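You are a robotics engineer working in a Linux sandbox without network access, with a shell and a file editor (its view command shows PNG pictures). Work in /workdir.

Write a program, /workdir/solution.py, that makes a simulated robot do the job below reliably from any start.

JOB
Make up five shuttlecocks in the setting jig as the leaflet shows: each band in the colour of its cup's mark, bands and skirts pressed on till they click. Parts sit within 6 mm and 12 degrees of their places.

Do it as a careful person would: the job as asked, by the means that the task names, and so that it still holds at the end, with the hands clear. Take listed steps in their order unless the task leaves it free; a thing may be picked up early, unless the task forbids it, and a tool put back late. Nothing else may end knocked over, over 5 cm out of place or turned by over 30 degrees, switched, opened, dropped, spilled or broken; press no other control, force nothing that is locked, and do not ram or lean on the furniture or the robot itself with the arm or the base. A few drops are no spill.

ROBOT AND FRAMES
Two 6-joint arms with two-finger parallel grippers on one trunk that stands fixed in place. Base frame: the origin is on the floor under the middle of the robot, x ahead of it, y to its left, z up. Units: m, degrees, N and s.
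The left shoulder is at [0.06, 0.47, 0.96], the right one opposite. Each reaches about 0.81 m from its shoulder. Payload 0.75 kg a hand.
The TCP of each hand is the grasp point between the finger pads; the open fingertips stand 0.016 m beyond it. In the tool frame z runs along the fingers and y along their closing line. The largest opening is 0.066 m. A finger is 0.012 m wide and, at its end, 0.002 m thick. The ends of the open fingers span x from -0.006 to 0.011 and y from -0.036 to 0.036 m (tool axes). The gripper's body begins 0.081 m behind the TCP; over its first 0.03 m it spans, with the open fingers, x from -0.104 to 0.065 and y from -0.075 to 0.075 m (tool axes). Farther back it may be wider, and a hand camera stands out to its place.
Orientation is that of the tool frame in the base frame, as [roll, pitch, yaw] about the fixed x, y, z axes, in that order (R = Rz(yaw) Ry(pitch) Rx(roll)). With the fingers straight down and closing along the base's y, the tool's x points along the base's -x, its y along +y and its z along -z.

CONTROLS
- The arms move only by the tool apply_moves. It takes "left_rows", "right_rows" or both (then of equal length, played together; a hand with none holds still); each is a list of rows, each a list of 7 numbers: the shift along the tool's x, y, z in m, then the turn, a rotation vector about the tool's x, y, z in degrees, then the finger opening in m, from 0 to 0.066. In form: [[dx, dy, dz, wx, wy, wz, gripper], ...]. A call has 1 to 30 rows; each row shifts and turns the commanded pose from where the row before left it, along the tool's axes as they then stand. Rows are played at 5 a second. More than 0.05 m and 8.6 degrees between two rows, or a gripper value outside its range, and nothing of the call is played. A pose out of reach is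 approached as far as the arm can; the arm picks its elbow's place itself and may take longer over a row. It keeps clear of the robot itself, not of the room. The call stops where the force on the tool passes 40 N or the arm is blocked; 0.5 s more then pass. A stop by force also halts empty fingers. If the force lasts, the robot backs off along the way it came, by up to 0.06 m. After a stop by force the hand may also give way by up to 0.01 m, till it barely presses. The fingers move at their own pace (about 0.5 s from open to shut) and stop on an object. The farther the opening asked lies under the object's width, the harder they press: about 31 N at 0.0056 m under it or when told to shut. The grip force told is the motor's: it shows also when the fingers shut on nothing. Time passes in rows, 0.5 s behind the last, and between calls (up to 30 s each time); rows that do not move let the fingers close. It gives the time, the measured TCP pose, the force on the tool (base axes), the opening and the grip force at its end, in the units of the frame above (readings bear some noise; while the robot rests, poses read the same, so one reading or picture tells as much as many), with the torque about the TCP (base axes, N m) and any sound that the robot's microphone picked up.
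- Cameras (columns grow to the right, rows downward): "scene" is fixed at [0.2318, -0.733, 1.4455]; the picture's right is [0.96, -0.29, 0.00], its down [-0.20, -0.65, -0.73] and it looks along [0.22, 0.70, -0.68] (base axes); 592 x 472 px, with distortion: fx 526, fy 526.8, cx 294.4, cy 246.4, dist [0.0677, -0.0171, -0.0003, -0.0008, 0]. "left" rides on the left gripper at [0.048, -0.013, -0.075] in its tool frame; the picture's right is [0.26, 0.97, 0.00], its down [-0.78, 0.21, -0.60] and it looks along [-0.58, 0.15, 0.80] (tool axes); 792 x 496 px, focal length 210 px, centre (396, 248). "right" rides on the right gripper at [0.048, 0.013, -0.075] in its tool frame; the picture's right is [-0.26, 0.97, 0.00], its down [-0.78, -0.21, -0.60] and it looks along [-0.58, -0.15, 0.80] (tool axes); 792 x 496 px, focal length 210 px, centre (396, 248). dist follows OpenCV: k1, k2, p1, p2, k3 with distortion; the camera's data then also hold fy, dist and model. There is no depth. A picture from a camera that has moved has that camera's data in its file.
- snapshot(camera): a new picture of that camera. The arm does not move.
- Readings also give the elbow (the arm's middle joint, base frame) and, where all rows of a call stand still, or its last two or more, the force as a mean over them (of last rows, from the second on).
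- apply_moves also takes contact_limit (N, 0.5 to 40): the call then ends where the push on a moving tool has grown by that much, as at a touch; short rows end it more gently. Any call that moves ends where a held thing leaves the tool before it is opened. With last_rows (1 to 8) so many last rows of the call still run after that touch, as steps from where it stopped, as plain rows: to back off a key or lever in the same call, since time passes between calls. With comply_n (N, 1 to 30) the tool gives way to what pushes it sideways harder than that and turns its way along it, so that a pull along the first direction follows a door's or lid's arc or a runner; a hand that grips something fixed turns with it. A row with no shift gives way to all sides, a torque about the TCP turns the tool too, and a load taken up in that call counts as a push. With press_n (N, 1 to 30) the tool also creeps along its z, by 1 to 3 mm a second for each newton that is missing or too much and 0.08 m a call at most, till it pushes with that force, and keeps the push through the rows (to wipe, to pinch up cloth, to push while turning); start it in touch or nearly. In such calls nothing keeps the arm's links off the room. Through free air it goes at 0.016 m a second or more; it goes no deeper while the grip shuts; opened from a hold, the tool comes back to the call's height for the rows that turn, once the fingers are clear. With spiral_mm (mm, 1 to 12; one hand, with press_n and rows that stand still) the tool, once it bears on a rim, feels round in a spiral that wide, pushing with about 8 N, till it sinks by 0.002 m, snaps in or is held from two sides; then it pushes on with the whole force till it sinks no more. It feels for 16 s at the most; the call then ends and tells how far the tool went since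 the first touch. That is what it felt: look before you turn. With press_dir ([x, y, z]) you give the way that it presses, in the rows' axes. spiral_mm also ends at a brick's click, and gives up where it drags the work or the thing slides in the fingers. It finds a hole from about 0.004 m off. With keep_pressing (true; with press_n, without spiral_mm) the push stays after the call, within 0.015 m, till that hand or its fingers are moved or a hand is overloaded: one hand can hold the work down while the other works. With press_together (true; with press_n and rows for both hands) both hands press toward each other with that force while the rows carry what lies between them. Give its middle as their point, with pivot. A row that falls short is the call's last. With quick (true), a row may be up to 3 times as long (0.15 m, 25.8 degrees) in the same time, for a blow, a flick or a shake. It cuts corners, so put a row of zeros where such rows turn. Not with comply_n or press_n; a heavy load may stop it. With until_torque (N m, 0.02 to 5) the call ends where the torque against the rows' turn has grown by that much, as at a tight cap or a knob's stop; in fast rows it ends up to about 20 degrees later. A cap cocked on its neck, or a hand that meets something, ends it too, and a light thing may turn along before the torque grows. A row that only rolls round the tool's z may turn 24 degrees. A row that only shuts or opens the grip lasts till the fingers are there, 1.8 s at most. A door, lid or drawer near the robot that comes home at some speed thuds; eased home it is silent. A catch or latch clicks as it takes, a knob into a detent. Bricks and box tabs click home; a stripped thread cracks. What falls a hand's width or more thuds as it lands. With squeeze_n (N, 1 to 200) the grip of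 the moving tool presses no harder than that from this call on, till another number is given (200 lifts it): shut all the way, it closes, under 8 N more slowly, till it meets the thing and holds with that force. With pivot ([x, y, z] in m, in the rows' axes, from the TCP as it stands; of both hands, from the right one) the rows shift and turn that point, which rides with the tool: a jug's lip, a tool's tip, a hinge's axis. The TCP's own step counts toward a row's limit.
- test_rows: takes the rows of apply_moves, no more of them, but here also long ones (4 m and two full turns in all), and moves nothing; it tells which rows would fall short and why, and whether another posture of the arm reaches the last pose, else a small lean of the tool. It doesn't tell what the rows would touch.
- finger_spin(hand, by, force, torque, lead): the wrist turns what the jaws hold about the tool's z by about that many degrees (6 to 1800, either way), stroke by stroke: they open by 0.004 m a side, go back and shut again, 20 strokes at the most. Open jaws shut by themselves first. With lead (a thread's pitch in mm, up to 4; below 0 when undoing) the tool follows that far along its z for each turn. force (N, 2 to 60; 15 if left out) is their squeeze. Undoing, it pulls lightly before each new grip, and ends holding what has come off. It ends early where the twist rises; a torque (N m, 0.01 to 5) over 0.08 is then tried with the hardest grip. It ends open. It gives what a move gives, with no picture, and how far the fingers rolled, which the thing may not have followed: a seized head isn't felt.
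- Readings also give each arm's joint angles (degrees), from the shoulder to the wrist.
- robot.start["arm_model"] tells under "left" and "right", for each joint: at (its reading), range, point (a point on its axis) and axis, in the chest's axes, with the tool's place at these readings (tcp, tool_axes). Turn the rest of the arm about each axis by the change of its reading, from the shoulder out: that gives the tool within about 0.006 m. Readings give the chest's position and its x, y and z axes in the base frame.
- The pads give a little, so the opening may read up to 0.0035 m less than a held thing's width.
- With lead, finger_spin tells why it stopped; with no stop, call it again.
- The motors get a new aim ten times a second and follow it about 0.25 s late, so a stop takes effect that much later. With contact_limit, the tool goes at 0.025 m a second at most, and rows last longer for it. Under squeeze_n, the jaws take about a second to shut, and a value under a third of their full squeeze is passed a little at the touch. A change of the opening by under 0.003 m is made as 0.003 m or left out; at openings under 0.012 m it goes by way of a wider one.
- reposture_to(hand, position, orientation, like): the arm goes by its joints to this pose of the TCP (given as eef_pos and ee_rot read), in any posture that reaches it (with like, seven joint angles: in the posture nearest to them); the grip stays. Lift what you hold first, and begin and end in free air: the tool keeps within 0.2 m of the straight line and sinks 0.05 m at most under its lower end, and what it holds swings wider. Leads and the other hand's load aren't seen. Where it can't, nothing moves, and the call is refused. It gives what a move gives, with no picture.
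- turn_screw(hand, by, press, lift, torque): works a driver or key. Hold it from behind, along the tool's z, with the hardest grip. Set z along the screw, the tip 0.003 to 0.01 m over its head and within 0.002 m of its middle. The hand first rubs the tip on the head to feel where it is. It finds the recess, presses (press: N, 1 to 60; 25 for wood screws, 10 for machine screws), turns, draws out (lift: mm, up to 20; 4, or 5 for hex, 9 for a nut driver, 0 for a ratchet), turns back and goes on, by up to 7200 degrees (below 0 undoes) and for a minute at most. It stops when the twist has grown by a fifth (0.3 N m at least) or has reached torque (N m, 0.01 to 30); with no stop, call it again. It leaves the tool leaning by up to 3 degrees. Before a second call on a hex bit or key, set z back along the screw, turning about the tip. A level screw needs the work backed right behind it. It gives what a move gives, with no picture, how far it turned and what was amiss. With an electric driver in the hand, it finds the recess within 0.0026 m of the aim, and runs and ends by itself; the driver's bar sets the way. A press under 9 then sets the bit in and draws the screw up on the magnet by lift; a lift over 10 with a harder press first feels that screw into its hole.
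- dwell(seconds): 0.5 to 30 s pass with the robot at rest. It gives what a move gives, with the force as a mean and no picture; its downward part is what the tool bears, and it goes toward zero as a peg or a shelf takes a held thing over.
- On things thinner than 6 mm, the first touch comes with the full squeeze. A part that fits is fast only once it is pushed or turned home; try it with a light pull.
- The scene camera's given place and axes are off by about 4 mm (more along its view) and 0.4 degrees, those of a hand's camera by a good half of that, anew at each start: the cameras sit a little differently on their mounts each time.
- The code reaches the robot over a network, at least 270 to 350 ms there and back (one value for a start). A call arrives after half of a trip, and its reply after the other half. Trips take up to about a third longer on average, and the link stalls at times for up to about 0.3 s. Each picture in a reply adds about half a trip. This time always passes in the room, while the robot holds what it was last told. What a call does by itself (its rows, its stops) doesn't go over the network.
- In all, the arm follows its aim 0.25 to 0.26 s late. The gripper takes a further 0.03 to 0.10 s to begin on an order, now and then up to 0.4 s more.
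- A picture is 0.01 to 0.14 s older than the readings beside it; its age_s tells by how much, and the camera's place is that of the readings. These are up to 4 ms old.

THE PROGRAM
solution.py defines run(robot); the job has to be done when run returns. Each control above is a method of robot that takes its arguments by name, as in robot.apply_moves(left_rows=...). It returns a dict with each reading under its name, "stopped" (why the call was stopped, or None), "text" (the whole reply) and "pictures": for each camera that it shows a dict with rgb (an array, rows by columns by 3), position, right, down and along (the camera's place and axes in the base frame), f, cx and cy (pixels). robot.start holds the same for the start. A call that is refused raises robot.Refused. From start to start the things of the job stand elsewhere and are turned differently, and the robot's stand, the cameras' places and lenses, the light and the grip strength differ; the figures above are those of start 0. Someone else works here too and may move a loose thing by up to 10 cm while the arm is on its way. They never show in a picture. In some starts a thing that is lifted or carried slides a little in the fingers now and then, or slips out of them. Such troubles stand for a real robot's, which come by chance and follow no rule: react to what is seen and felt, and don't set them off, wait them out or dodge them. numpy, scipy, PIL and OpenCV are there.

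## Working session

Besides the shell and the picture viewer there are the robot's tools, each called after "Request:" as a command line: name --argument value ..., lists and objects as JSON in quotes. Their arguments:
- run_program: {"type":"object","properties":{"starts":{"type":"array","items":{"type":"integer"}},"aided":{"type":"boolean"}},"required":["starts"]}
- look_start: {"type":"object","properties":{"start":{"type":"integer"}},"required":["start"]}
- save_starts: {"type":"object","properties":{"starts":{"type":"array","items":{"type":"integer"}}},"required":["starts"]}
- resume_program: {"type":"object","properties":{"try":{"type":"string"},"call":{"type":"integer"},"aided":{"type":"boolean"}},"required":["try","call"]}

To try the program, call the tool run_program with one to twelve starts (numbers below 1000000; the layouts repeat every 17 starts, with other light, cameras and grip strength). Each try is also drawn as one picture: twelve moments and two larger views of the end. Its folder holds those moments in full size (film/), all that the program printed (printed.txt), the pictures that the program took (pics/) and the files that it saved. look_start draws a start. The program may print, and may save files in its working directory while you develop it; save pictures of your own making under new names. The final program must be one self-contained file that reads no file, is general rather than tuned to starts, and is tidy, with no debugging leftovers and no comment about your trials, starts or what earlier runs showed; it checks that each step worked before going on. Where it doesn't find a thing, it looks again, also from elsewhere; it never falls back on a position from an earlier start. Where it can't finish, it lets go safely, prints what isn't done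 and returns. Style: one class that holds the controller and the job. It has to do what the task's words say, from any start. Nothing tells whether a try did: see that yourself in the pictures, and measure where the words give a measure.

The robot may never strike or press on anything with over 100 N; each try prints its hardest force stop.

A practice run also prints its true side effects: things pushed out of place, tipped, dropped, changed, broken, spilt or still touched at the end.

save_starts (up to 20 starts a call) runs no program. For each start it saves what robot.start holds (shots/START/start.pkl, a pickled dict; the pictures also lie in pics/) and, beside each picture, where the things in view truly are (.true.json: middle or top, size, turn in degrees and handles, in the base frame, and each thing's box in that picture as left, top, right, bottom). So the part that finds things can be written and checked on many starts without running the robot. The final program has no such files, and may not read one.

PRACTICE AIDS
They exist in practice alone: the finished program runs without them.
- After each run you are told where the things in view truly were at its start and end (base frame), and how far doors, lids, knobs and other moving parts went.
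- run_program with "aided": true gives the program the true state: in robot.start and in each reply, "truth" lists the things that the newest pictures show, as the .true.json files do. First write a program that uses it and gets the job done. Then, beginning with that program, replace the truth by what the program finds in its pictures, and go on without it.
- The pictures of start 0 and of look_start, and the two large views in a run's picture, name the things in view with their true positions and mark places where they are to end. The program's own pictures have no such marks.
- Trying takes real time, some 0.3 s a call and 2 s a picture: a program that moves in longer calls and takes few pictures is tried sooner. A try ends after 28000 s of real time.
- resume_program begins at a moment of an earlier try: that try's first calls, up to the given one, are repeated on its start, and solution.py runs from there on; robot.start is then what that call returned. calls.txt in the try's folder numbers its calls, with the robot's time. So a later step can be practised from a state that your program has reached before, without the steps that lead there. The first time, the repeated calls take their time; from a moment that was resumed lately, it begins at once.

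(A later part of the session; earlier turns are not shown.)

```bash
cd /workdir && cat src/f_find.py src/g_route.py
```

```text
    # ------------------------------------------------------------ finding the station and the parts

    def find_station(self):
        """Slides a plan of the station over what all three cameras see of the table."""
        self.station = pose((0, 0, TABLE_HEIGHT))
        cell, layers = 4, np.array([layer(name) for name in ('table', 'tray', 'pale')])
        ground = np.moveaxis(np.mgrid[-100:1000:cell, -700:800:cell, 5:6], 0, -1)[:, :, 0]
        seen = 0
        for view, blur in [(self.scene(), 1)] + [(self.snapshot(arm), 4) for arm in self.arms]:
            seen = seen + cv2.GaussianBlur(share(view, pixels_of(view, ground)[:, :, None], layers).astype(np.float32), (0, 0), blur)
        corner, best = np.array([-200, -360]), -np.inf
        for yaw in np.arange(-20, 21) * DEG:
            plan = np.zeros((150, 220, 3), np.float32)
            for margin in (16, 0):
                for centre, half, _, _, colour, _ in PLATES:
                    outline = centre + np.array([(1, 1), (1, -1), (-1, -1), (-1, 1)]) * np.add(half, margin)
                    value = (1, -1, -1) if margin else (-1, 1, 0) if colour == 'tray' else (-1, 0, 1)
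                    fill_hull(plan, ((outline @ about_z(yaw)[:2, :2].T - corner) / cell)[:, ::-1], value)
            _, score, _, (column, row) = cv2.minMaxLoc(cv2.matchTemplate(seen, plan, cv2.TM_CCORR))
            if score > best:
                best, found = score, pose((*(ground[row, column, :2] - corner), TABLE_HEIGHT), about_z(yaw))
        self.station = found

    def find_bearings(self):
        """Finds the cameras on the hands, the station on the table, and the hands over the station."""
        for bearing, reach, height in ((48, 350, 210), (38, 380, 260), (58, 360, 290)):
            for arm in self.arms:
                self.reposture(arm, self.lookout(arm, bearing * DEG, reach, height, 25 * DEG))
                arm.errors, arm.doubt = 0 * arm.errors, ARM_DOUBT
            if all([self.calibrate_camera(arm) for arm in self.arms]):
                self.find_station()
                views = [self.look(arm) for arm in self.arms]
                if all(view.placed for view in views):
                    return views
        raise RuntimeError('the jig and its trays were not found')

    def overview(self):
        """The scene camera's view with both arms out of the way, in a list that is empty if it shows too little."""
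        for arm in self.arms:
            if not arm.parked:
                self.park(arm)
        view = self.scene()
        match = fit([(view, np.eye(4))], spread(4, 4, 7, [.5 * DEG] * 3), station_outline(view.pose))
        view.pose = view.pose @ inverse(nudge(match.step))
        arms = cv2.morphologyEx(np.uint8((view.light < .7) & (view.layers[layer('table')] + view.layers[layer('tray')] < .3)), cv2.MORPH_OPEN, np.ones((27, 27), np.uint8))
        view.clear = view.clear & ~arms
        return [view] if match.hits >= 40 and match.quality > .2 else []

    def look_at(self, spot, height):
        """A view of a spot on the table from the nearer hand, which stands that high."""
        arm = min(self.arms, key=lambda arm: length(self.base(arm, arm.errors)[:2, 3] - spot))
        x, y, _ = apply(self.station, (*spot, 0)) - SHOULDER[arm.name]
        tilt = np.clip((np.hypot(x, y) - 380) / 14, 0, 25) * DEG
        reach = np.clip(np.hypot(x, y) + 65 - (height + 60) * np.tan(tilt + 18 * DEG), 300, 570)
        command = self.lookout(arm, -np.sign(SHOULDER[arm.name][1]) * np.arctan2(y, x), reach, height, tilt)
        self.use(arm)
        arm.opening = OPEN
        goal = self.tool(arm, backward(command))
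        self.travel(arm, lifted(goal, max(0, 25 - gap(widened(self.heights(), 20), apply(goal, hand_shape(OPEN))))))
        return self.look(arm)

    def find_surroundings(self, views):
        """Adds the leaflet to the height map, and whatever covers the table to both sides of the station."""
        guesses = lattice(np.arange(170, 480, 10), np.arange(-260, 300, 14), np.arange(-36, 37, 4) * DEG)
        places = pose(guesses * (1, 1, 0), about_z(guesses[:, 2]))
        rim = walk(np.array([(74, -210, 128), LEAFLET[0], LEAFLET[1], (74, 210, 128)]), 30)
        inner, outer = rim * (1, .95, 1) + (5, 0, 9), rim * (1, 1.05, 1) - (10, 0, 0) * (rim[:, 2:] == 0)
        score = sum(((1 - share(view, pixels_of(view, apply(places, inner)), layer('table')))
                     * share(view, pixels_of(view, apply(places, inner)), layer('pale'))
                     * share(view, pixels_of(view, apply(places, outer)), layer('table'))).sum(1) for view in views)
        self.leaflet = places[score.argmax()]
        x, y, _ = np.moveaxis(apply(inverse(self.leaflet), GROUND), -1, 0)
        tent = np.clip(1.74 * (x + 8), 0, 262) * (abs(y) < 222) * (x < 220)
        bare = np.max([share(view, pixels_of(view, GROUND), layer('table')) for view in views], 0) > .3
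        beside = (widened(np.uint8(bare), 8) == 0) & (abs(GROUND[..., 1]) > 480) & (GROUND[..., 0] > -60)
        self.ground = np.maximum(station_heights(), np.maximum(tent, beside * np.where(GROUND[..., 0] > 320, 262, 80))).astype(np.float32)

    def read_marks(self, views):
        spots = np.array([lattice((x - 33, x - 25, x + 25, x + 33), y + np.arange(-18, 19, 3), 7) for x, y in CUPS])
        votes = [sum(share(view, pixels_of(view, spots), layer(colour)).sum(1) for view in views) for colour in COLOURS]
        self.marks = [COLOURS[index] for index in np.argmax(votes, 0)]

    def facing(self, views, spot):
        """The sharpest views of a spot, with the parts that stand before it covered."""
        around = spot + lattice((-12, 12), (-12, 12), 0)
        views = [view for view in views if visible(view, pixels_of(view, around)).any()]
        views = sorted(views, key=lambda view: length(view.pose[:3, 3] - spot) / view.focal[0])[:4]
        parts = [part for part in self.parts if length(middle(part)[:2] - spot[:2]) > 8]
        return [covered(view, [body(part)[::5] for part in parts
                               if length(middle(part) - view.pose[:3, 3]) < length(spot - view.pose[:3, 3])]) for view in views]

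    def refine(self, views, part, shift, degrees):
        """Corrects a loose part's pose, which is about this far off, by laying its outline onto the views."""
        doubt = wobble(KINDS[part.kind].bulk, part.pose[:3, :3].T, (shift, shift, shift / 3), [degrees] * 3)
        sunk = part.kind == 'cone' and any(sits(part, in_jig('cone', cup)) for cup in range(len(CUPS)))
        outline = part_outline(part.kind, part.colour, 45 if sunk else -9)
        match = fit([(view, inverse(view.pose) @ part.pose) for view in views], doubt, outline)
        if match.quality > SURE:
            part.pose = settled(self.ground, self.seats(part.kind), part.kind, part.pose @ nudge(match.step))
        return match

    def recheck(self, views, part):
        """Corrects the pose of a part that is believed to be known."""
        return self.refine(self.facing(views, middle(part)), part, 2, 3)

    def examine(self, views, kind, colour, spot):
        """How well a part that stands or lies near a spot suits the views, and that part."""
        model, heights, guesses = KINDS[kind], self.heights(), []
        views = self.facing(views, np.r_[spot, heights[under(spot)] + model.height / 2])
        seats = [seat for seat in self.seats(kind) if length(seat[:2, 3] - spot) < 10]
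        spots = spot + lattice(*[np.arange(-3, 4) * model.size / 8] * 2)
        for degrees in (0, *model.lying):
            for heading in range(0, 360, 30 if degrees % 180 else 360):
                places = resting(heights, kind, spots, about_z(heading * DEG) @ about_y(degrees * DEG))
                scores, _ = likeness(views, part_outline(kind, colour), places, 7)
                guesses.append((scores.max() + .05 * (degrees == 0), places[scores.argmax()]))
        places = seats + [place for _, place in sorted(guesses, key=lambda guess: -guess[0])[:2]]
        parts = [SimpleNamespace(kind=kind, colour=colour, pose=place, cup=None) for place in places]
        matches = [self.refine(views, part, *((2, 3) if number < len(seats) else (model.size / 12, 10)))
                   for number, part in enumerate(parts)]
        best = np.argmax([match.quality * match.hits * (1.3 if number < len(seats) else 1) for number, match in enumerate(matches)])
        return matches[best].quality, parts[best]

    def sites(self, views, kind, colour):
        """The spots at which a part's colour shows from all sides without a known thing being there."""
        points, votes, seen = GROUND + np.multiply.outer(self.ground + min(KINDS[kind].bulk, 25), UP), 0, .5
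        for view in views:
            view = covered(view, [body(part)[::5] for part in self.parts if part.kind != 'cork' or kind != 'band'])
            pixels, weight = pixels_of(view, points), view.focal[0] / length(points - view.pose[:3, 3])
            votes = votes + weight * share(view, pixels, layer(colour or KINDS[kind].colour))
            seen = seen + weight * visible(view, pixels)
        votes = np.float32(votes / seen * (self.ground < 30) * (GROUND[..., 0] > -85))
        for (centre, half, top, _, plate, _), mark in zip(PLATES + MARKS, [None] * len(PLATES) + list(np.repeat(self.marks, 2))):
            if plate == 'pale' and kind in ('cork', 'skirt') or plate == 'mark' and mark == colour:
                votes[(abs(GROUND[..., :2] - centre) <= np.add(half, 2)).all(-1) & (self.ground < 7)] = 0
        votes = cv2.GaussianBlur(votes, (0, 0), max(KINDS[kind].size / 4, 9) / CELL)
        peaks = (votes == widened(votes, 12)) & (votes > .3 * votes.max())
        return list(GROUND[peaks][np.argsort(-votes[peaks])[:12], :2])

    def missing(self):
        """The kind and colour of each part that the job needs and that isn't known to be anywhere."""
        needed = Counter(self.wanted(kind, cup) for kind, cup in STEPS)
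        return needed - Counter((part.kind, part.colour) for part in self.parts)

    def wanted(self, kind, cup):
        return kind, self.marks[cup] if kind == 'band' else None

    def take_stock(self, views):
        """Finds all loose parts anew: on seats and where they last were, where their colour shows, and on the pale jig."""
        former = self.loose()
        self.parts = self.others(*former)
        for stage in ('known', 'colour', 'colour', 'jig'):
            for kind, colour in reversed(self.missing()):
                if stage == 'known':
                    spots = [seat[:2, 3] for seat in self.seats(kind)]
                    spots += [middle(part)[:2] for part in former if (part.kind, part.colour) == (kind, colour)]
                elif stage == 'colour':
                    spots = self.sites(views, kind, colour)
                else:
                    spots = lattice(*(np.arange(centre - half, centre + half + 1, min(.8 * KINDS[kind].size, 39))
                                      for centre, half in zip(*PLATES[0][:2])))
                found = [self.examine(views, kind, colour, spot) for spot in np.unique(np.round(spots), axis=0)]
                for quality, part in sorted(found, key=lambda found: -found[0]):
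                    free = all(length(middle(part) - middle(other)) > .6 * KINDS[kind].size
                               for other in self.parts if other.kind == kind)
                    if quality > SURE and free and self.missing()[kind, colour]:
                        self.parts.append(part)

    def inspect(self, views):
        """Whether the last part of each cup is still in place; a cork or cone that isn't counts as loose again."""
        tops = [part for part in self.parts if part.cup is not None and part.kind != 'band'
                and not any(other.cup == part.cup and other.pose[2, 3] > part.pose[2, 3] for other in self.parts)]
        for part in tops:
            seen = copy(part)
            match = self.recheck(views, seen)
            if part.kind == 'skirt' and match.shown > 200 and match.quality < FAINT / 2:
                raise RuntimeError(f'the shuttlecock of cup {part.cup + 1} has left it')
            if part.kind != 'skirt' and match.shown > 20 and (match.quality < FAINT or not sits(seen, part.pose)):
                part.pose, part.cup = seen.pose, None
        return all(part.cup is not None for part in tops)

    def survey(self, views):
        """Looks over the whole table, and once more from nearer by where a missing part's colour shows."""
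        first, views = self.leaflet is None, views + self.overview()
        if first:
            self.find_surroundings(views)
        views += [self.look_at(spot, height) for *spot, height in SURVEY]
        if first:
            self.find_surroundings(views)
            self.read_marks(views)
        self.inspect(views)
        self.take_stock(views)
        if self.missing():
            spots = [spot for wanted in self.missing() for spot in self.sites(views, *wanted)[:3]] + CUPS[::2]
            views += [self.look_at(spot, 150) for spot in sorted(spots, key=lambda spot: spot[1])]
            self.take_stock(views)

    # ------------------------------------------------------------ choosing the part, the arm and the grasp

    def loose(self, kind=None):
        return [part for part in self.parts if part.cup is None and kind in (None, part.kind)]

    def others(self, *parts):
        return [other for other in self.parts if not any(other is part for part in parts)]

    def heights(self, *without):
        """The height map of the station and all parts but the given ones."""
        return heaped(self.ground, map(body, self.others(*without)))

    def seats(self, kind):
        """The places made for a kind of part: on its tray, and in the cups that are ready for it."""
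        return seats_for(kind) + [in_jig(kind, cup) for cup in range(len(CUPS)) if self.next_for(cup) == kind]

    def prices(self, grasps, place, maps, reserve=0.):
        """What it costs each arm to hold a part at a pose with each grasp, and the tool's best pose for that."""
        tools = place @ SPINS @ inverse([grasp.held for grasp in grasps])[:, None]
        price = np.array([strain(self.joints_for(arm, tools) + (0, reserve, 0, 0, 0, 0))
                          + .1 * strain(self.joints_for(arm, lifted(tools, 70)) + (0, 0, 12 * DEG, 0, 0, 0))
                          for arm in self.arms])
        slant = abs(tools[..., 2, 1])
        price += np.where((slant < .35) & (tools[..., 2, 2] < -.3), (slant / .2) ** 2, np.inf)
        for failure in self.failures:
            price += 3 * (abs((tools - failure) * (1, 1, 1, .01)).max((-2, -1)) < .2)
        for number, grasp in enumerate(grasps):
            possible = np.isfinite(price[:, number]).any(0)
            points = apply(tools[number, possible], grasp.hand)
            below, wary = under(points), np.clip((6 - grasp.hand[:, 2]) / 30, 0, 1)
            for (margin, penalty), heights in zip(MARGINS, maps):
                tight = (points[..., 2] - margin * wary - heights[below]).min(1) < -1.5
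                price[:, number, possible] += np.where(tight, penalty, 0)
            price[:, number] += grasp.price
        return price.min(2), tools[np.arange(len(grasps)), price.argmin(2)]

    def free_places(self, kind, lying):
        """Where a part may be put down for a while: upright, and on request also on its side."""
        spots = np.r_[lattice(57, np.arange(-400, 260, 25)), lattice((140, 220), (-240, -310, -380))]
        spots = spots[widened(self.heights(), 28)[under(spots)] == 0]
        places = {'cork': seats_for(kind), 'skirt': self.seats(kind)}.get(kind, list(pose(np.c_[spots, 0 * spots[:, 0]])))
        for heading in np.arange(0, 360, 45) * DEG if lying and kind != 'band' else []:
            axes = about_z(heading) @ about_y(KINDS[kind].lying[0] * DEG)
            places += [place for place in resting(0 * self.ground, kind, spots[::3], axes)
                       if gap(self.ground, apply(place, KINDS[kind].shape)) > -1]
        others = [body(part) for part in self.parts if part.cup is None or self.next_for(part.cup) != kind]
        others = widened(heaped(0 * self.ground - 9, others), 6)
        return [place for place in places if gap(others, apply(place, KINDS[kind].shape)) > 0]

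    def route(self, parts, cup=None):
        """The first leg of the cheapest way to bring one of the parts into a cup or, with no cup, out of the way.

        The way may lead over free places, at which the part changes hands or is taken with another grasp.
        """
        kind, grasps, legs = parts[0].kind, GRASPS[parts[0].kind], []
        below = [part for part in self.parts if cup is not None and part.cup == cup]
        maps = with_margins(heaped(self.heights(*parts[:len(parts) == 1]), FULL_JIG if cup is None else []))
        for effort, enough in enumerate((RELAY_PRICE, 5 * RELAY_PRICE, np.inf)):
            places = self.free_places(kind, lying=effort > 1) if effort else []
            relays = [self.prices(grasps, place, maps) for place in places]
            for part in parts:
                pick = self.prices(grasps, part.pose, with_margins(self.heights(part)))
                puts = [self.prices(grasps, in_jig(kind, cup or 0), with_margins(self.heights(part, *below)),
                                    RESERVE * (kind == 'band'))] + relays
                price = np.array([put[0] for put in puts])
                price[0] += [0 if grasp.fits and cup is not None else np.inf for grasp in grasps]
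                ahead = np.array([0] + [600 / apart(place, in_jig(kind, 2)) if cup is None and apart(place, part.pose) > 80
                                        and abs(place[0, 3] - CUPS[0][0]) > 5 else np.inf for place in places])
                for _ in range(4):
                    holding = (price + ahead[:, None, None]).min(0)
                    ahead = np.minimum(ahead, (price + holding).min((1, 2)) + RELAY_PRICE)
                total = pick[0] + price + ahead[:, None, None] - part.pose[1, 3] / 400
                stop, side, hold = np.unravel_index(total.argmin(), total.shape)
                legs.append(SimpleNamespace(part=part, arm=self.arms[side], grasp=grasps[hold], price=total.min(),
                                            tool=pick[1][side, hold], cup=None if stop else cup,
                                            place=puts[stop][1][side, hold] @ grasps[hold].held))
            best = min(legs, key=lambda leg: leg.price)
            if best.price < enough:
                return best
        return None

    def open_route(self, parts, cup):
        """The first leg of a route or, if there is none, of moving aside a loose part that bars it."""
        leg = self.route(parts, cup)
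        spots = np.array([middle(part)[:2] for part in parts] + ([] if cup is None else [CUPS[cup]]))
        for other in sorted(self.loose(), key=lambda other: length(spots - middle(other)[:2]).min())[:len(parts) + 3]:
            aside = not leg and self.route([other])
            if aside:
                other.pose, before = aside.place, other.pose
                leg = self.route(parts, cup) and aside
                other.pose = before
        return leg

    def next_for(self, cup):
        """The kind of part that a cup needs next, if any."""
        return [*KINDS, None][sum(part.cup == cup for part in self.parts)]

    def next_leg(self, parts, cup):
        """What to move next to get one of the parts into a cup: first of all whatever is or will be in the way."""
        kind, full = parts[0].kind, with_margins(heaped(self.ground, FULL_JIG))
        room = apply(in_jig(kind, cup), KINDS[kind].shape)
        strays = [part for part in self.loose() if not any(sits(part, seat) for seat in seats_for(part.kind))]
        for part in strays:
            intrudes = gap(widened(heaped(0 * self.ground, [body(part)]), 4), room) < 0
            shut_in = (kind == 'skirt' and not any(sits(part, seat) for seat in self.seats(part.kind))
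                       and self.prices(GRASPS[part.kind], part.pose, full)[0].min() > 5)
            leg = (intrudes or shut_in) and self.open_route([part], cup if any(part is one for one in parts) else None)
            if leg:
                return leg
        return self.open_route(parts, cup)
```

```bash
cd /workdir && cat src/h_work.py; cat dev/x_base.py dev/x6.py; cat sum.sh odd.sh at.sh
```

```text
    # ------------------------------------------------------------ picking up, putting down and pressing

    def undisturbed(self, arm):
        """Whether the loose cones round the hand still stand where they are believed to."""
        near = [cone for cone in self.loose('cone') if cone is not arm.load and apart(cone.pose, self.tool(arm)) < 170]
        matches = [self.recheck([arm.view], copy(cone)) for cone in near]
        return not any(match.shown > 30 and match.quality < FAINT for match in matches)

    def rise(self, arm, height):
        """Lifts the hand straight up, and makes sure of its command if a move has been cut short."""
        done = self.move(arm, lifted(self.tool(arm), height + 30 * arm.adrift), 4)
        if arm.adrift:
            self.reposture(arm, forward(arm.joints))
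        return done

    def holds(self, arm):
        return arm.load is not None and arm.width > 8

    def pick(self, arm, part, grasp, tool):
        """Takes a part up; on the way down it checks twice that the part is still there."""
        self.use(arm)
        arm.opening = grasp.opening
        tips = apply(tool, hand_shape(arm.opening))[:, 2].min()
        gate = max(body(part)[:, 2].max() - tips, 4) + 2
        aside = grasp.aside * (tool @ grasp.held)[:3, 0] * (tilt_of(part.pose) < 35 * DEG)
        for step, height in ((self.travel, max(88 - tips, gate + 16)), (self.move, gate + 3)):
            if not step(arm, pose(aside + height * UP) @ tool):
                return False
            before = part.pose
            if self.recheck([self.look(arm)], part).quality < FAINT or not self.undisturbed(arm):
                return False
            tool = carried_along(tool, before, part.pose)
        arm.view = None
        if aside.any():
            ready = self.move(arm, pose(aside + 4 * UP) @ tool, 3) and self.descend(arm, pose(aside) @ tool, 2, 1)
        else:
            ready = self.descend(arm, tool, gate + 2, .7 if arm.opening == OPEN else 2)
        if not (ready and self.move(arm, lifted(tool, 1.5 if aside.any() else 2.5), 2) and self.descend(arm, tool, .2, .7)
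                and self.grip(arm, 0) and -6 < arm.width - grasp.width < 3.5):
            return False
        part.pose = tool @ grasp.held
        arm.load, arm.held, arm.grasp = part, inverse(self.tool(arm)) @ part.pose, grasp
        arm.held[1, 3] -= apply(arm.held, grasp.height * UP)[1]
        return self.rise(arm, 10) and self.holds(arm)

    def check_load(self, arm):
        """Looks how the part sits in the fingers and takes that over if it has slid; tells how far it has risen."""
        view, part, before = self.look(arm), arm.load, arm.held
        shift, degrees = KINDS[part.kind].blur
        doubt = wobble(arm.grasp.height, arm.held[:3, :3].T, (2, .3, 2), (2, 4, 1))
        near, far = (fit([(view, inverse(arm.camera) @ arm.held)], scale * doubt, part_outline(part.kind, part.colour))
                     for scale in (1, 9))
        match = far if far.hits > 1.3 * near.hits else near
        if match.quality > FAINT and (length(match.step[:3]) > shift or length(match.step[3:5]) > degrees * DEG):
            arm.held = arm.held @ nudge(match.step)
        return (self.tool(arm) @ (arm.held - before))[2, 3]

    def press(self, arm, goal, gate, most):
        """Feeds the tool down to a pose, pushing harder wherever it sticks; tells how far above that pose it ends.

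        It pushes only lightly where it sticks high up, and gives up where the tool is drawn aside.
        """
        going = self.move(arm, lifted(goal, gate + 4), 3) and self.descend(arm, goal, gate, .6)
        push, above = 0, self.tool(arm)[2, 3] - goal[2, 3]
        while going and push <= (most if above < gate / 2 else 3) and above > -gate / 2 and not self.clicked:
            going = self.push_step(arm, lifted(goal, above - 1.4), push)
            if not going or apart(self.tool(arm), goal) > 3.5:
                break
            sunk = above - (self.tool(arm)[2, 3] - goal[2, 3])
            above, push = above - sunk, push + min(push + 1, 3) if sunk < .6 else push * (sunk < 2.2 or push > 3)
        if going:
            self.push_step(arm, self.tool(arm))
        return above

    def put(self, arm, place, cup=None):
        """Sets the held part down at a pose and tells whether it stays there; a band is pressed on at once."""
        part, entry, self.clicked = arm.load, KINDS[arm.load.kind].entry, False
        slack = .35 * entry if any(apart(place, seat) < 2 for seat in self.seats(part.kind)) else 8
        if not self.travel(arm, lifted(place, entry + 14) @ inverse(arm.held)):
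            return False
        for offset in NUDGES:
            self.check_load(arm)
            goal = pose((*offset, 0)) @ place @ inverse(arm.held)
            above = self.press(arm, goal, entry + 1, 27 if part.kind == 'band' and cup is not None else 3)
            if part.kind == 'skirt':
                above += self.check_load(arm)
            if self.clicked or above < slack or not self.holds(arm):
                break
            self.rise(arm, max(entry + 8 - above, 4))
        else:
            return False
        self.release(arm)
        part.pose = place
        if self.clicked and place[2, 3] > KINDS['cork'].height:
            part.cup = int(length(CUPS - place[:2, 3]).argmin())
        return part.kind == 'band' and cup is not None or self.recheck([self.look(arm)], part).quality > LIKELY

    def release(self, arm):
        """Opens the fingers and lifts them off whatever is between them."""
        if arm.opening < 8:
            self.grip(arm, arm.width + 12)
        arm.load = None
        self.rise(arm, 20)

    def press_home(self, part, cup):
        """Presses a band or skirt that sits on its cork; tells whether it has clicked."""
        maps = with_margins(self.heights(part, *(other for other in self.parts if other.cup == cup)))
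        price, tools = self.prices(PRESSES[part.kind], in_jig(part.kind, cup), maps, RESERVE)
        side, way = np.unravel_index((price + [[.5 * arm.parked] for arm in self.arms]).argmin(), price.shape)
        arm, tool, gate, self.clicked = self.arms[side], tools[side, way], 16 if part.kind == 'skirt' else 7, False
        if np.isinf(price[side, way]):
            return False
        self.use(arm)
        arm.opening = PRESSES[part.kind][way].opening
        if self.travel(arm, lifted(tool, gate + 16)):
            self.look(arm)
            self.press(arm, tool, gate, 33)
            self.grip(arm, .6 * arm.opening)
        self.rise(arm, gate + 20)
        arm.view = None
        if not self.clicked:
            self.failures.append(tool)
        return self.clicked

    # ------------------------------------------------------------ the job

    def carry_out(self, leg):
        """Does one leg and tells whether it worked; if not, what is still held goes back or to a free place."""
        arm, part = leg.arm, leg.part
        picked = self.pick(arm, part, leg.grasp, leg.tool)
        origin = part.pose
        if picked and self.put(arm, leg.place, leg.cup):
            return True
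        if arm.load is None or self.holds(arm):
            self.failures.append(leg.place @ inverse(leg.grasp.held) if picked else leg.tool)
        if self.holds(arm):
            maps = with_margins(self.heights(part))
            ways = [self.prices([leg.grasp], place, maps) for place in self.free_places(part.kind, True)]
            ways = sorted((way for way in ways if np.isfinite(way[0][arm.side, 0])), key=lambda way: way[0][arm.side, 0])
            for place in [origin] + [tools[arm.side, 0] @ leg.grasp.held for _, tools in ways[:2]]:
                if self.holds(arm) and self.rise(arm, 10):
                    self.put(arm, place)
            if self.holds(arm):
                self.press(arm, lifted(self.tool(arm), -12), 8, 1)
        if arm.load:
            arm.view = None
        self.release(arm)
        return False

    def advance(self, kind, cup):
        """Does the next thing that a step of the leaflet calls for; tells whether that worked."""
        for arm in self.arms:
            arm.view = None
        parts = [part for part in self.loose() if (part.kind, part.colour) == self.wanted(kind, cup)]
        for part in parts:
            if sits(part, in_jig(kind, cup)):
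                if kind not in PRESSES or self.press_home(part, cup):
                    part.pose, part.cup = in_jig(kind, cup), cup
                return part.cup == cup
        leg = parts and self.next_leg(parts, cup)
        return leg and self.carry_out(leg)

    def complete(self, kind, cup):
        """Works at one step of the leaflet till it is done; after a setback the table is looked over anew."""
        effort = 0
        while self.next_for(cup) == kind:
            if effort > 18:
                raise RuntimeError(f'no {kind} could be fitted in cup {cup + 1}')
            effort += 1
            if not self.advance(kind, cup):
                effort += 2
                self.survey([arm.view for arm in self.arms if arm.view])

    def work(self):
        self.survey(self.find_bearings())
        for _ in range(3):
            for kind, cup in STEPS:
                self.complete(kind, cup)
            if self.inspect([self.look_at(cup, 170) for cup in CUPS[::-2]]):
                return
            self.survey([])


import pickle, time, traceback
np.set_printoptions(suppress=True, linewidth=250, precision=1)
class Spy:
    def __init__(s, robot):
        s.r = robot; s.start = robot.start; s.Refused = robot.Refused; s.n = 0; s.truth = robot.start.get('truth'); s.pic = None
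    def __getattr__(s, k):
        f = getattr(s.r, k)
        def g(**kw):
            s.n += 1
            r = f(**kw)
            if r.get('truth'): s.truth = r['truth']
            if k == 'snapshot': s.pic = {a: b for a, b in r['pictures'][kw['camera']].items() if a != 'rgb'}
            return r
        return g
LAST = [None]; FITS = []; _fit = fit
def fit(*a):
    LAST[0] = _fit(*a); FITS.append(LAST[0]); return LAST[0]
def brief(T): return '%s/%.0f' % (T[:3, 3], tilt_of(T) / DEG)
class X(ShuttleJob):
    def __init__(s, robot):
        s.log = []; s.txt = open('log.txt', 'w'); s.tag = ''; s.t0 = time.time()
        super().__init__(Spy(robot))
    def say(s, *a):
        print('[%d]' % s.robot.n, *a, file=s.txt, flush=True)
    def note(s, reply):
        s.reply = reply
        ex = [l[:200] for l in reply['text'].split('\n') if l and not l.startswith(('left_', 'right_', 'clock', 'chest', 'left joints allow', 'right joints allow', 'stops so far'))]
        if s.robot.n and (ex or reply['stopped']): s.say('TEXT', reply['stopped'] and 'STOP', ex)
        return super().note(reply)
    def force(s, arm): return np.array(s.reply[arm.name + '_wrist_force']) @ about_z(arm.joints[0])
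    def follow(s, arm, legs, pace):
        r = super().follow(arm, legs, pace); Z = about_z(arm.joints[0])
        s.say('go', arm.name[0], 'at', s.tool(arm)[:3, 3], 'err', between(s.tool(arm, legs[-1][-1]), s.tool(arm))[:3] @ Z, 'top %.0f' % s.tool(arm, np.concatenate(legs))[:, 2, 3].max(), 'w %.1f' % arm.width)
        return r
    def grip(s, arm, opening, **kw):
        r = super().grip(arm, opening, **kw)
        s.say('grip', arm.name[0], '%.0f' % opening, 'w %.1f' % arm.width, s.reply[arm.name + '_grasp_force'], 'at', s.tool(arm)[:3, 3])
        return r
    def scene(s):
        v = super().scene(); s.log.append(dict(kind='scene', n=s.robot.n, pic=s.robot.pic, pose=v.pose, truth=s.robot.truth, tag=s.tag)); return v
    def look(s, arm):
        T0 = s.tool(arm)
        v = super().look(arm); m = LAST[0]; e = between(T0, s.tool(arm)); Z = about_z(arm.joints[0]); v.n = s.robot.n
        s.say('look', arm.name[0], s.tag, 'innov', e[:3] @ Z, e[3:] @ Z / DEG, m.hits, '%.2f' % m.quality)
        s.log.append(dict(kind='look', hand=arm.name, tag=s.tag, n=s.robot.n, pic=s.robot.pic, q=arm.joints, pose=v.pose, camera=arm.camera, T0=T0, hits=m.hits, quality=m.quality, width=arm.width, truth=s.robot.truth, station=s.station, errors=arm.errors, table=v.table,
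                          held=arm.held if arm.load else None, load=arm.load and dict(vars(arm.load)), parts=[dict(vars(p)) for p in s.parts], leaflet=s.leaflet))
        return v
    def push_step(s, arm, goal, push=0.):
        s.most = max(getattr(s, 'most', 0), push); r = super().push_step(arm, goal, push); Z = about_z(arm.joints[0])
        s.say('push', '%.0f' % push, 'z %.1f' % s.tool(arm)[2, 3], 'err', between(goal, s.tool(arm))[:3] @ Z, 'Fz %.0f' % s.force(arm)[2], 'w %.1f' % arm.width)
        return r
    def true_of(s, part):
        if not hasattr(s, 'org'): s.org = np.r_[np.round((s.station[:2, 3] - (35, 0)) / 50) * 50 + (35, 0), 740]
        c = apply(part.pose, KINDS[part.kind].height / 2 * UP)
        T = [(np.array(t['centre']) * 1000 - s.org - c, t.get('tilt', 0)) for t in s.robot.truth or [] if part.kind in t['name'] and 'centre' in t]
        if not T: return ''
        d, t = min(T, key=lambda x: length(x[0])); return 'true %s/%d' % (d, t) if length(d) < 40 else ''
    def survey(s, views):
        s.tag = 'survey'; s.say('SURVEY'); s.quiet = True
        super().survey(views); s.quiet = False
        s.say('STOCK', 'missing', list(s.missing().elements()), [(p.kind, brief(p.pose), s.true_of(p)) for p in s.loose() if not any(np.allclose(p.pose, q) for q in seats_for(p.kind))])
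    def refine(s, views, part, *a):
        b = part.pose; m = super().refine(views, part, *a)
        if not s.quiet and m.shown: s.say('refine', part.kind, brief(b), 'step', m.step[:3], m.step[3:5] / DEG, 'q %.2f/%d' % (m.quality, m.shown), s.true_of(part))
        return m
    def pick(s, arm, part, grasp, tool):
        s.tag = part.kind + ' pick'; s.say('PICK', arm.name, part.kind, part.colour or '', brief(part.pose), 'grasp %.0f' % (180 - tilt_of(grasp.held) / DEG), 'q', (s.joints_for(arm, tool) / DEG).round())
        r = super().pick(arm, part, grasp, tool)
        if not r: s.say('PICK FAILED')
        return r
    def check_load(s, arm):
        h = arm.held; del FITS[:]; r = super().check_load(arm); m = FITS[-1] if FITS[-1].hits > 1.3 * FITS[-2].hits else FITS[-2]
        before = s.true_of(SimpleNamespace(kind=arm.load.kind, pose=s.tool(arm) @ h))
        s.say('LOAD', apply(nudge(m.step), arm.grasp.height * UP) - arm.grasp.height * UP, m.step[3:5] / DEG, 'q %.2f' % m.quality, 'w %.1f' % arm.width, before, '' if arm.held is h else 'SLID ' + s.true_of(SimpleNamespace(kind=arm.load.kind, pose=s.tool(arm) @ arm.held)))
        return r
    def inspect(s, views):
        q = s.quiet; s.quiet = False; r = super().inspect(views); s.quiet = q
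        if not r: s.say('NOTE inspection failed')
        return r
    def press_home(s, part, cup):
        s.tag = 'press'; r = super().press_home(part, cup); arm = [a for a in s.arms if not a.parked]
        if arm: s.robot.snapshot(camera=arm[0].name); s.say('HOME', arm[0].name[0].upper() + '%.0f' % (180 - tilt_of(s.tool(arm[0])) / DEG), 'ok' if r else 'FAILED', s.true_of(SimpleNamespace(kind=part.kind, pose=in_jig(part.kind, cup))))
        return r
    def press(s, arm, goal, *a):
        s.most = 0; n = s.robot.n; r = super().press(arm, goal, *a); s.say('PRESS' if arm.load else 'PRESS TIPS', s.robot.n - n, 'calls', 'above %.1f' % r, 'push', s.most, 'click', s.clicked, 'w %.1f' % arm.width); return r
    def put(s, arm, place, cup=None):
        part = arm.load; s.tag = part.kind + ' put'; s.say('PUT', cup, brief(place), 'q', (s.joints_for(arm, place @ inverse(arm.held)) / DEG).round())
        r = super().put(arm, place, cup); s.say('PUT', 'ok' if r else 'FAILED', s.true_of(SimpleNamespace(kind=part.kind, pose=place)) if part.kind != 'band' else ''); return r
    def main(s):
        try: s.go()
        except Exception: traceback.print_exc(); s.say(traceback.format_exc())
        pickle.dump(s.log, open('log.pkl', 'wb')); print('calls', s.robot.n, 'clock', s.reply['clock'], 'cpu %.0f real %.0f' % (time.process_time(), time.time() - s.t0))
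class X1(X):
    def go(s): s.work(); s.overview()
def run(robot): X1(robot).main()
#!/bin/sh
# one line per leg; plain legs are short unless V=1
python - "$@" <<'P'
import sys,re,os
def show(cur):
    plain = cur.count(' L[')==1+('skirt' in cur) and not re.search(r'FAIL|<|STOCK|EXC',cur)
    m=re.search(r'ok T\[(.*?)\]/(\d+)',cur)
    if m and (max(abs(float(x)) for x in m.group(1).split())>2.1 or int(m.group(2))>3): plain=False
    if plain and not os.environ.get('V'): cur=re.sub(r' L\[.*? (P-?\d|ok)',r' \1',cur).replace('0. ','0 ')
    print(cur)
for run in sys.argv[1:]:
    print('==',run);cur=''
    for l in open(f'/workdir/runs/{run}/log.txt'):
        l=re.sub(r'\s+',' ',l).replace('[ ','[').replace(' ]',']').strip();m=re.match(r'\[(\d+)\] (.*)',l)
        if not m: continue
        n,t=m.groups()
        if t.startswith('PICK ') and 'FAILED' not in t:
            if cur: show(cur)
            cur=n+' '+re.sub(r'\.\d*','',t[5:].split(' q ')[0]).replace('left','L').replace('right','R').replace('grasp ','g').replace(']/0',']')
        elif t.startswith('PUT') and '[' in t and ' q ' in t: cur+=' >'+(t.split()[1] if 'None' not in t else re.sub(r'\.\d*','',t[9:].split('/')[0]))
        elif t.startswith('LOAD'): cur+=' L'+re.sub(r'(\d\.\d)\d',r'\1',t[5:]).replace('true ','T').replace('q ','q').replace('w ','w')
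        elif t.startswith('PRESS'): x=t.replace('TIPS ','').split();cur+=' %s%s/%s%s'%('TIPS' if 'TIPS' in t else 'P',x[4],x[6],'!' if x[8]=='True' else '')
        elif t.startswith('TEXT'): cur+='' if t=="TEXT None ['heard: snap']" else ' <%s %s>'%(n,t[5:170].replace('; the commanded pose is now the measured one',''))
        elif t.startswith(('PUT','PICK','HOME')): cur+=' '+t[4:].replace('true ','T')
        elif t.startswith('NOTE'): cur+=' <'+t[5:]+'>'
        elif t.startswith('STOCK'): cur+=' STOCK@'+n+t[5:t.index(']')+1]+' '+' '.join(re.sub(r"\.\d*|'",'',x) for x in re.findall(r"\('\w+', '\[.*?\)",t) if 'cone' not in x or ']/0' not in x)
        elif t.startswith('Traceback'): cur+=' EXC'
    show(cur)
P
#!/bin/sh
# only the legs that weren't plain
/workdir/sum.sh "$@" | grep -E '^==|FAIL|<|STOCK@[0-9]{3}|EXC|L\[|TIPS[^ ]*[0-9] '
#!/bin/sh
/workdir/lg.sh $1 | awk -v a=$2 -v b=$3 '{n=substr($1,2)+0; if(n>=a&&n<=b)print}' | cut -c1-${4:-150}
```

View /workdir/start0/pics/000_scene.png

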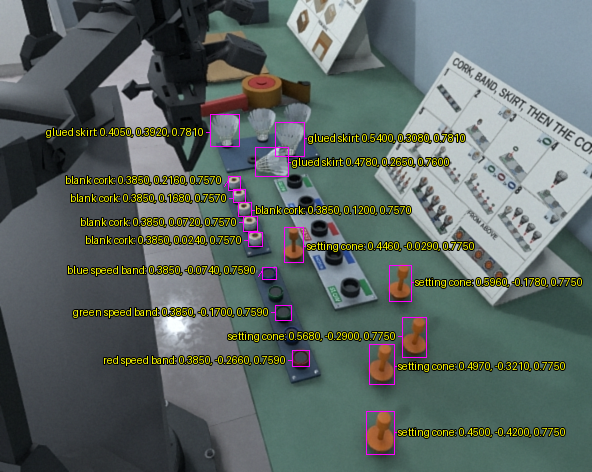

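```bash
cd /workdir && ls runs | tail -30; ./odd.sh 021_start20 2>/dev/null | cut -c1-420 | head -40; ls runs/*021* | head -30
```

```text
014_start0
014_start13
014_start15
014_start2
014_start7
014_start8
015_start1
016_start1
017_start0
017_start1
017_start2
017_start3
017_start4
017_start6
018_start1
019_start0
019_start1
019_start2
019_start3
019_start6
019_start7
020_start1
021_start17
021_start18
021_start20
021_start21
021_start22
021_start24
021_start28
021_start30
== 021_start20
95 R cone [229 -100 0] g48 >[220 -380 0] L[-0.7 -0. 2.4] [0.2 -8.4] q0.2 w16.0 T[-0.2 1. 3.7]/3 SLID T[-0.5 -2.3 1.1]/3 P-0.2/3 ok T[0. -5. 0.2]/0
194 L cone [235 125 0] g27 >0 <202 STOP ['heard: thud', 'stopped in row 12 (left hand): the held thing left the tool']> FAILED STOCK@231 missing [] (cone, [277 188 20]/101, true [-1 0 1]/101)
506 L band red [57 -75 0] g21 >2 L[0.4 -0.1 -0.6] [0.1 -1.8] q0.7 w25.6 T[1.2 -0.5 0.8]/0 P4.1/3 L[0.1 -0. -0.2] [0.2 1.9] q0.7 w25.6 T[1. -0.7 0.2]/3 P-1.3/15! ok
550 R band blue [0 -218 16] g27 >3 L[11.1 1. -7.5] [4.1 34.2] q0.7 w25.6 T[2. 2.5 0.5]/36 SLID T[-4. -5.8 7.8]/36 <588 None ['right hand out of reach, approached as far as the arm can: row 1 (row 1: joint 4, 6 at its end (1 is at the shoulder); short by 0.002 m and 3.0 degrees)']> P26.3/0 L[-0. 0. 0.5] [-2.2 1.5] q0.7 w25.5 T[-4.6 -6.9 1.6]/10 <592 None ['right hand out of reach, approached as far as the arm can: row
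653 R band blue [-6 -218 14]/37 g27 >3 L[-0.1 0.1 -1.4] [1.6 4.4] q0.7 w26.0 P5.1/3 L[-1.6 -0.1 -0.1] [0.7 -6.5] q0.6 w26.0 P-1.2/9! ok STOCK@723 missing [] (cone, [277 188 20]/101, true [-1 0 1]/101)
1148 R cone [15 -373 0] g27 >3 L[-1.2 0.2 -0.9] [0.1 -2.3] q0.6 w16.1 T[0.3 0.9 0.1]/0 P-0.8/3 ok T[0. 0. -0.8]/0 STOCK@1202 missing [] (cone, [277 188 20]/102, true [-0 0 1]/101) STOCK@1227 missing [] (cone, [277 188 20]/101, true [-1 0 1]/101) STOCK@1252 missing [] (cone, [277 188 20]/101, true [-1 0 1]/101) STOCK@1277 missing [] (cone, [277 188 20]/102, true [-1 0 1]/101) STOCK@1302 missing [] (cone, [277 188 20]/
runs/021_start17:
calls.txt
film.png
log.pkl
log.txt
printed.txt
solution.py

runs/021_start18:
calls.txt
film.png
log.pkl
log.txt
printed.txt
solution.py

runs/021_start20:
calls.txt
film.png
log.pkl
log.txt
printed.txt
solution.py

runs/021_start21:
calls.txt
film.png
log.pkl
log.txt
printed.txt
```

```bash
cd /workdir && cat dev/p1.py dev/lib.py dev/t7.py dev/pp.py; cat runs/021_start20/printed.txt | tail -20
```

```text
"offline planner: p1.py N..."
from lib import *
def job_for(n):
    j=fake_job();j.failures=[];j.station=pose(origin(n));j.marks=['green','blue','red','blue','green']
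    j.arms=[SimpleNamespace(name=k,errors=np.zeros(30)) for k in SHOULDER]
    j.find_surroundings([scene(n)]);j.ground[abs(GROUND[...,1])>480]=np.minimum(j.ground[abs(GROUND[...,1])>480],60)
    d=json.load(open(glob.glob(f'/workdir/shots/{n}/pics/*scene*.true.json')[0]));d=d if isinstance(d,list) else d['things']
    P=lambda k,T,c=None:SimpleNamespace(kind=k,colour=c,pose=T,cup=None)
    j.parts=[P(k,T) for k in('cork','skirt') for T in seats_for(k)]+[P('band',T,c) for T,c in zip(seats_for('band'),'blue green green blue red'.split())]
    j.parts+=[P('cone',pose(c*(1,1,0))) for nm,c,t in truth_parts(d,n) if 'cone' in nm]
    return j
def simulate(j,most=40):
    out=[]
    for k,c in STEPS:
      for _ in range(8):
        if j.next_for(c)!=k: break
        parts=[p for p in j.loose() if (p.kind,p.colour)==j.wanted(k,c)];sit=[p for p in parts if sits(p,in_jig(k,c))]
        if sit:
            if k=='skirt': out.append('press:%.1f'%j.prices(PRESSES[k],in_jig(k,c),with_margins(j.heights(sit[0],*(o for o in j.parts if o.cup==c))),RESERVE)[0].min())
            sit[0].cup=c;continue
        leg=j.next_leg(parts,c)
        if not leg: return out+['STUCK']
        out.append('%s%s%s/%.0f:%.0f'%(leg.arm.name[0].upper(),leg.part.kind[:3],leg.cup if leg.cup is not None else '(%d,%d)'%tuple(leg.place[:2,3].round()),180-tilt_of(leg.grasp.held)/DEG,leg.price))
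        leg.part.pose=leg.place
    return out
if __name__=='__main__':
    for n in sys.argv[1:]:
        t=time.time();j=job_at(*(lambda r,c:(r,int(c)))(*n.split(':'))) if ':' in n else job_for(int(n));out=simulate(j);print(n,len(out),'left',len(j.loose()),'%.0fs'%(time.time()-t),' '.join(out))
import pickle,glob,time,sys,json,os
_src=''.join(open(f).read() for f in sorted(glob.glob('/workdir/src/[a-y]_*.py')));open('/tmp/all.py','w').write(_src);exec(compile(_src,'/tmp/all.py','exec'))
sys.path.insert(0,'/workdir/dev'); from mont import mont
from PIL import Image
np.set_printoptions(suppress=True,linewidth=250,precision=2)
def looks(run): return [dict(l,run=run) for l in pickle.load(open(f'/workdir/runs/{run}/log.pkl','rb')) if l.get('kind') in ('look','scene')]
import functools
@functools.lru_cache(None)
def picmap(run):
    ns=[int(x.split()[0]) for x in open(f'/workdir/runs/{run}/calls.txt') if 'snapshot' in x]
    fs=sorted((f for f in glob.glob(f'/workdir/runs/{run}/pics/*.png') if not os.path.basename(f).startswith('000')),key=lambda f:int(os.path.basename(f).split('_')[0]))
    return dict(zip(ns,fs))
def raw(l):
    f=glob.glob(f"/workdir/runs/{l['run']}/p{l['n']:04d}.*") or [picmap(l['run'])[l['n']]]
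    return np.array(Image.open(f[0]).convert('RGB'))
def getview(l):
    rgb=raw(l)
    v=develop(dict(l.get('pic') or dict(f=209.6,cx=396,cy=248),rgb=rgb),l.get('table')); v.pose=l['pose']; v.raw=rgb; v.n=l['n']
    if l['kind']=='scene':
        m=fit([(v,np.eye(4))],spread([4,4,7],[.5*DEG]*3),station_outline(v.pose)); v.pose=v.pose@inverse(nudge(m.step)); v.raw=v.rgb.astype(np.uint8); return v
    T=v.pose@inverse(l['camera'])
    return covered(v,[apply(T,h) for h in hand_hulls(l['width'])])
def side_view(v,xy,zr=(-5,35),hw=22,res=.1):
    "resample on the vertical plane through xy facing the camera"
    e=v.pose[:3,3];d=unit(np.r_[xy-e[:2],0]);t=np.cross(d,UP)
    Z,U=np.mgrid[zr[1]:zr[0]:-res,-hw:hw:res]
    P=np.r_[xy,0]+U[...,None]*t+Z[...,None]*UP
    uv=project(v,apply(inverse(v.pose),P)).astype(np.float32)
    return cv2.remap(v.raw,uv,None,cv2.INTER_CUBIC)
def gaze(v,p,half=25,size=380,gamma=.7):
    "virtual camera looking at p; returns image and projector"
    e=v.pose[:3,3];z=unit(p-e);x=unit(np.cross(z,UP));y=np.cross(z,x);k=size/2/half*length(p-e)
    B,A=np.mgrid[:size,:size]-(size-1)/2
    P=e+100*(z+A[...,None]/k*x+B[...,None]/k*y)
    im=cv2.remap(v.raw,project(v,apply(inverse(v.pose),P)).astype(np.float32),None,cv2.INTER_CUBIC)
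    im=(255*(im/255)**gamma).astype(np.uint8)
    def pr(Q):
        Q=Q-e; return np.stack([Q@x/(Q@z),Q@y/(Q@z)],-1)*k+(size-1)/2
    return im,pr
def ring(r,z,n=48): a=np.arange(n)*2*np.pi/n; return np.c_[r*np.cos(a),r*np.sin(a),np.full(n,z)]
def dots(im,uv,c=(255,0,0),r=1):
    for u in uv: cv2.circle(im,tuple(int(round(x*8)) for x in np.clip(u,-5000,5000)),int(r*8),c,-1,cv2.LINE_AA,3)

def overlay(v,T,kind,colour=None,size=260,text=''):
    im,pr=gaze(v,apply(T,(0,0,KINDS[kind].height/2)),22 if kind in('cork','band') else 50,size)
    e=part_outline(kind,colour)(v,inverse(v.pose)@T)
    if len(e.pixels)>4:
        off,found=find_edges(v,e,2);P=apply(T,e.points);good=found&(abs(off)<1.5*e.sigma)
        dots(im,pr(P[good]),(255,255,0),.8);dots(im,pr(P[~good]),(255,0,255),.8)
    cv2.putText(im,text,(3,13),0,.42,(255,255,0)); return im
ORG={0:(385,0),11:(385,0),3:(435,50),7:(435,50),13:(435,50),16:(435,50),6:(335,-100)}
def origin(n): return np.array([*ORG.get(n%17,(335,-50)),740.])
def scene(n):
    p=pickle.load(open(f'/workdir/shots/{n}/start.pkl','rb'))['pictures']['scene'];v=develop(p)
    v.pose=pose(np.array(p['position'])*1000-origin(n),np.array([p[a] for a in('right','down','along')]).T);v.raw=v.rgb.astype(np.uint8);return v

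def fake_job():
    j=ShuttleJob.__new__(ShuttleJob); j.ground=station_heights(); j.parts=[]; j.marks=[]; j.leaflet=None; return j
def truth_parts(truth,n):
    return [(t['name'],np.array(t['centre'])*1000-origin(n),t.get('tilt',0)) for t in truth or [] if any(k in t['name'] for k in KINDS) and 'centre' in t and 'tray' not in t['name']]
def start_of(run): return int(run.split('start')[1])

def centre(p): return apply(p.pose,KINDS[p.kind].height/2*UP)
def surveyed(run):
    L=looks(run); return L[[l['kind'] for l in L].index('look'):]

def job_at(run,n):
    "the job as it stood at the first look from call n on"
    L=looks(run);l=next(l for l in L if l['n']>=n and l['kind']=='look');j=fake_job();j.failures=[];j.station=l['station'];j.marks=['green','blue','red','blue','green']
    j.arms=[SimpleNamespace(name=k,errors=[x for x in L if x.get('hand')==k and x['n']<=l['n']][-1]['errors']) for k in SHOULDER]
    j.find_surroundings([getview(x) for x in surveyed(run) if x['n']<=34]);j.parts=[SimpleNamespace(**p) for p in l['parts']];return j
def brief(T): return '%s/%.0f'%(T[:3,3].round(1),tilt_of(T)/DEG)
from lib import *
for run in sys.argv[1:]:
    L=surveyed(run);V=[getview(l) for l in L];j=fake_job();t=time.time()
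    j.find_surroundings(V);j.read_marks(V)
    ex=j.examine;rec=[]
    def spy(v,k,c,s):
        q,p=ex(v,k,c,s);p.q=q;rec.append(p);return q,p
    j.examine=spy
    j.take_stock(V);T=sum((truth_parts(l['truth'],start_of(run)) for l in L),[])
    print(run,j.marks,'%.0fs'%(time.time()-t),'missing',dict(j.missing()))
    for k in KINDS:
        o=[]
        for p in j.parts:
            if p.kind==k:
                n,c,ti=min((x for x in T if k in x[0]),key=lambda x:length(x[1]-centre(p)))
                o.append('%.2f'%p.q+(' %s %.0f/%d'%((centre(p)-c).round().astype(int),tilt_of(p.pose)/DEG,ti) if 1.3<length(centre(p)-c)<40 or tilt_of(p.pose)>0 or ti else ''))
        rej=sorted((p.q for p in rec if p.kind==k and all(length(centre(p)-centre(o))>8 or o.colour!=p.colour for o in j.parts)),reverse=True)[:3]
        print('  ',k,' | '.join(o),'rej',np.round(rej,2))
"pp.py RUN...: fits after putting"
import sys,re,numpy as np
np.set_printoptions(suppress=True,precision=2,linewidth=200)
D={}
for run in sys.argv[1:]:
    prev=''
    for l in open(f'/workdir/runs/{run}/log.txt'):
        if '] PUT ok' in l or '] PUT FAILED' in l:
            m=re.search(r'\[(\d+)\] refine (\w+) \[(.*?)\]/\d+ step \[(.*?)\] \[(.*?)\] q (\S+)/(\d+)( true \[(.*?)\])?',prev)
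            if m:
                f=lambda s:np.array(s.split(),float)
                D.setdefault((m.group(2),f(m.group(3))[0]==130),[]).append((run[4:]+':'+m.group(1),np.r_[f(m.group(4)),f(m.group(5)),float(m.group(6)),float(m.group(7)),f(m.group(9)) if m.group(9) else [np.nan]*3]))
        prev=l
for k,v in D.items():
    A=np.array([x[1] for x in v]);print(k,len(A),'q',np.sort(A[:,5])[[0,1,len(A)//4,len(A)//2]] if len(A)>1 else A[:,5],'shown',A[:,6].min(),np.median(A[:,6]),'|step|90%',np.percentile(abs(A[:,:5]),90,axis=0),'err90',np.nanpercentile(abs(A[:,7:]),90,axis=0))
    print('    low:',[(n,a[5]) for n,a in v if a[5]<.33].__repr__().replace('np.float64',''))
Traceback (most recent call last):
  File "solution.py", line 1504, in main
    try: s.go()
         ~~~~^^
  File "solution.py", line 1508, in go
    def go(s): s.work(); s.overview()
               ~~~~~~^^
  File "solution.py", line 1409, in work
    self.complete(kind, cup)
    ~~~~~~~~~~~~~^^^^^^^^^^^
  File "solution.py", line 1399, in complete
    raise RuntimeError(f'no {kind} could be fitted in cup {cup + 1}')
RuntimeError: no cone could be fitted in cup 5
calls 1352 clock 3698.3 cpu 212 real 2630
```

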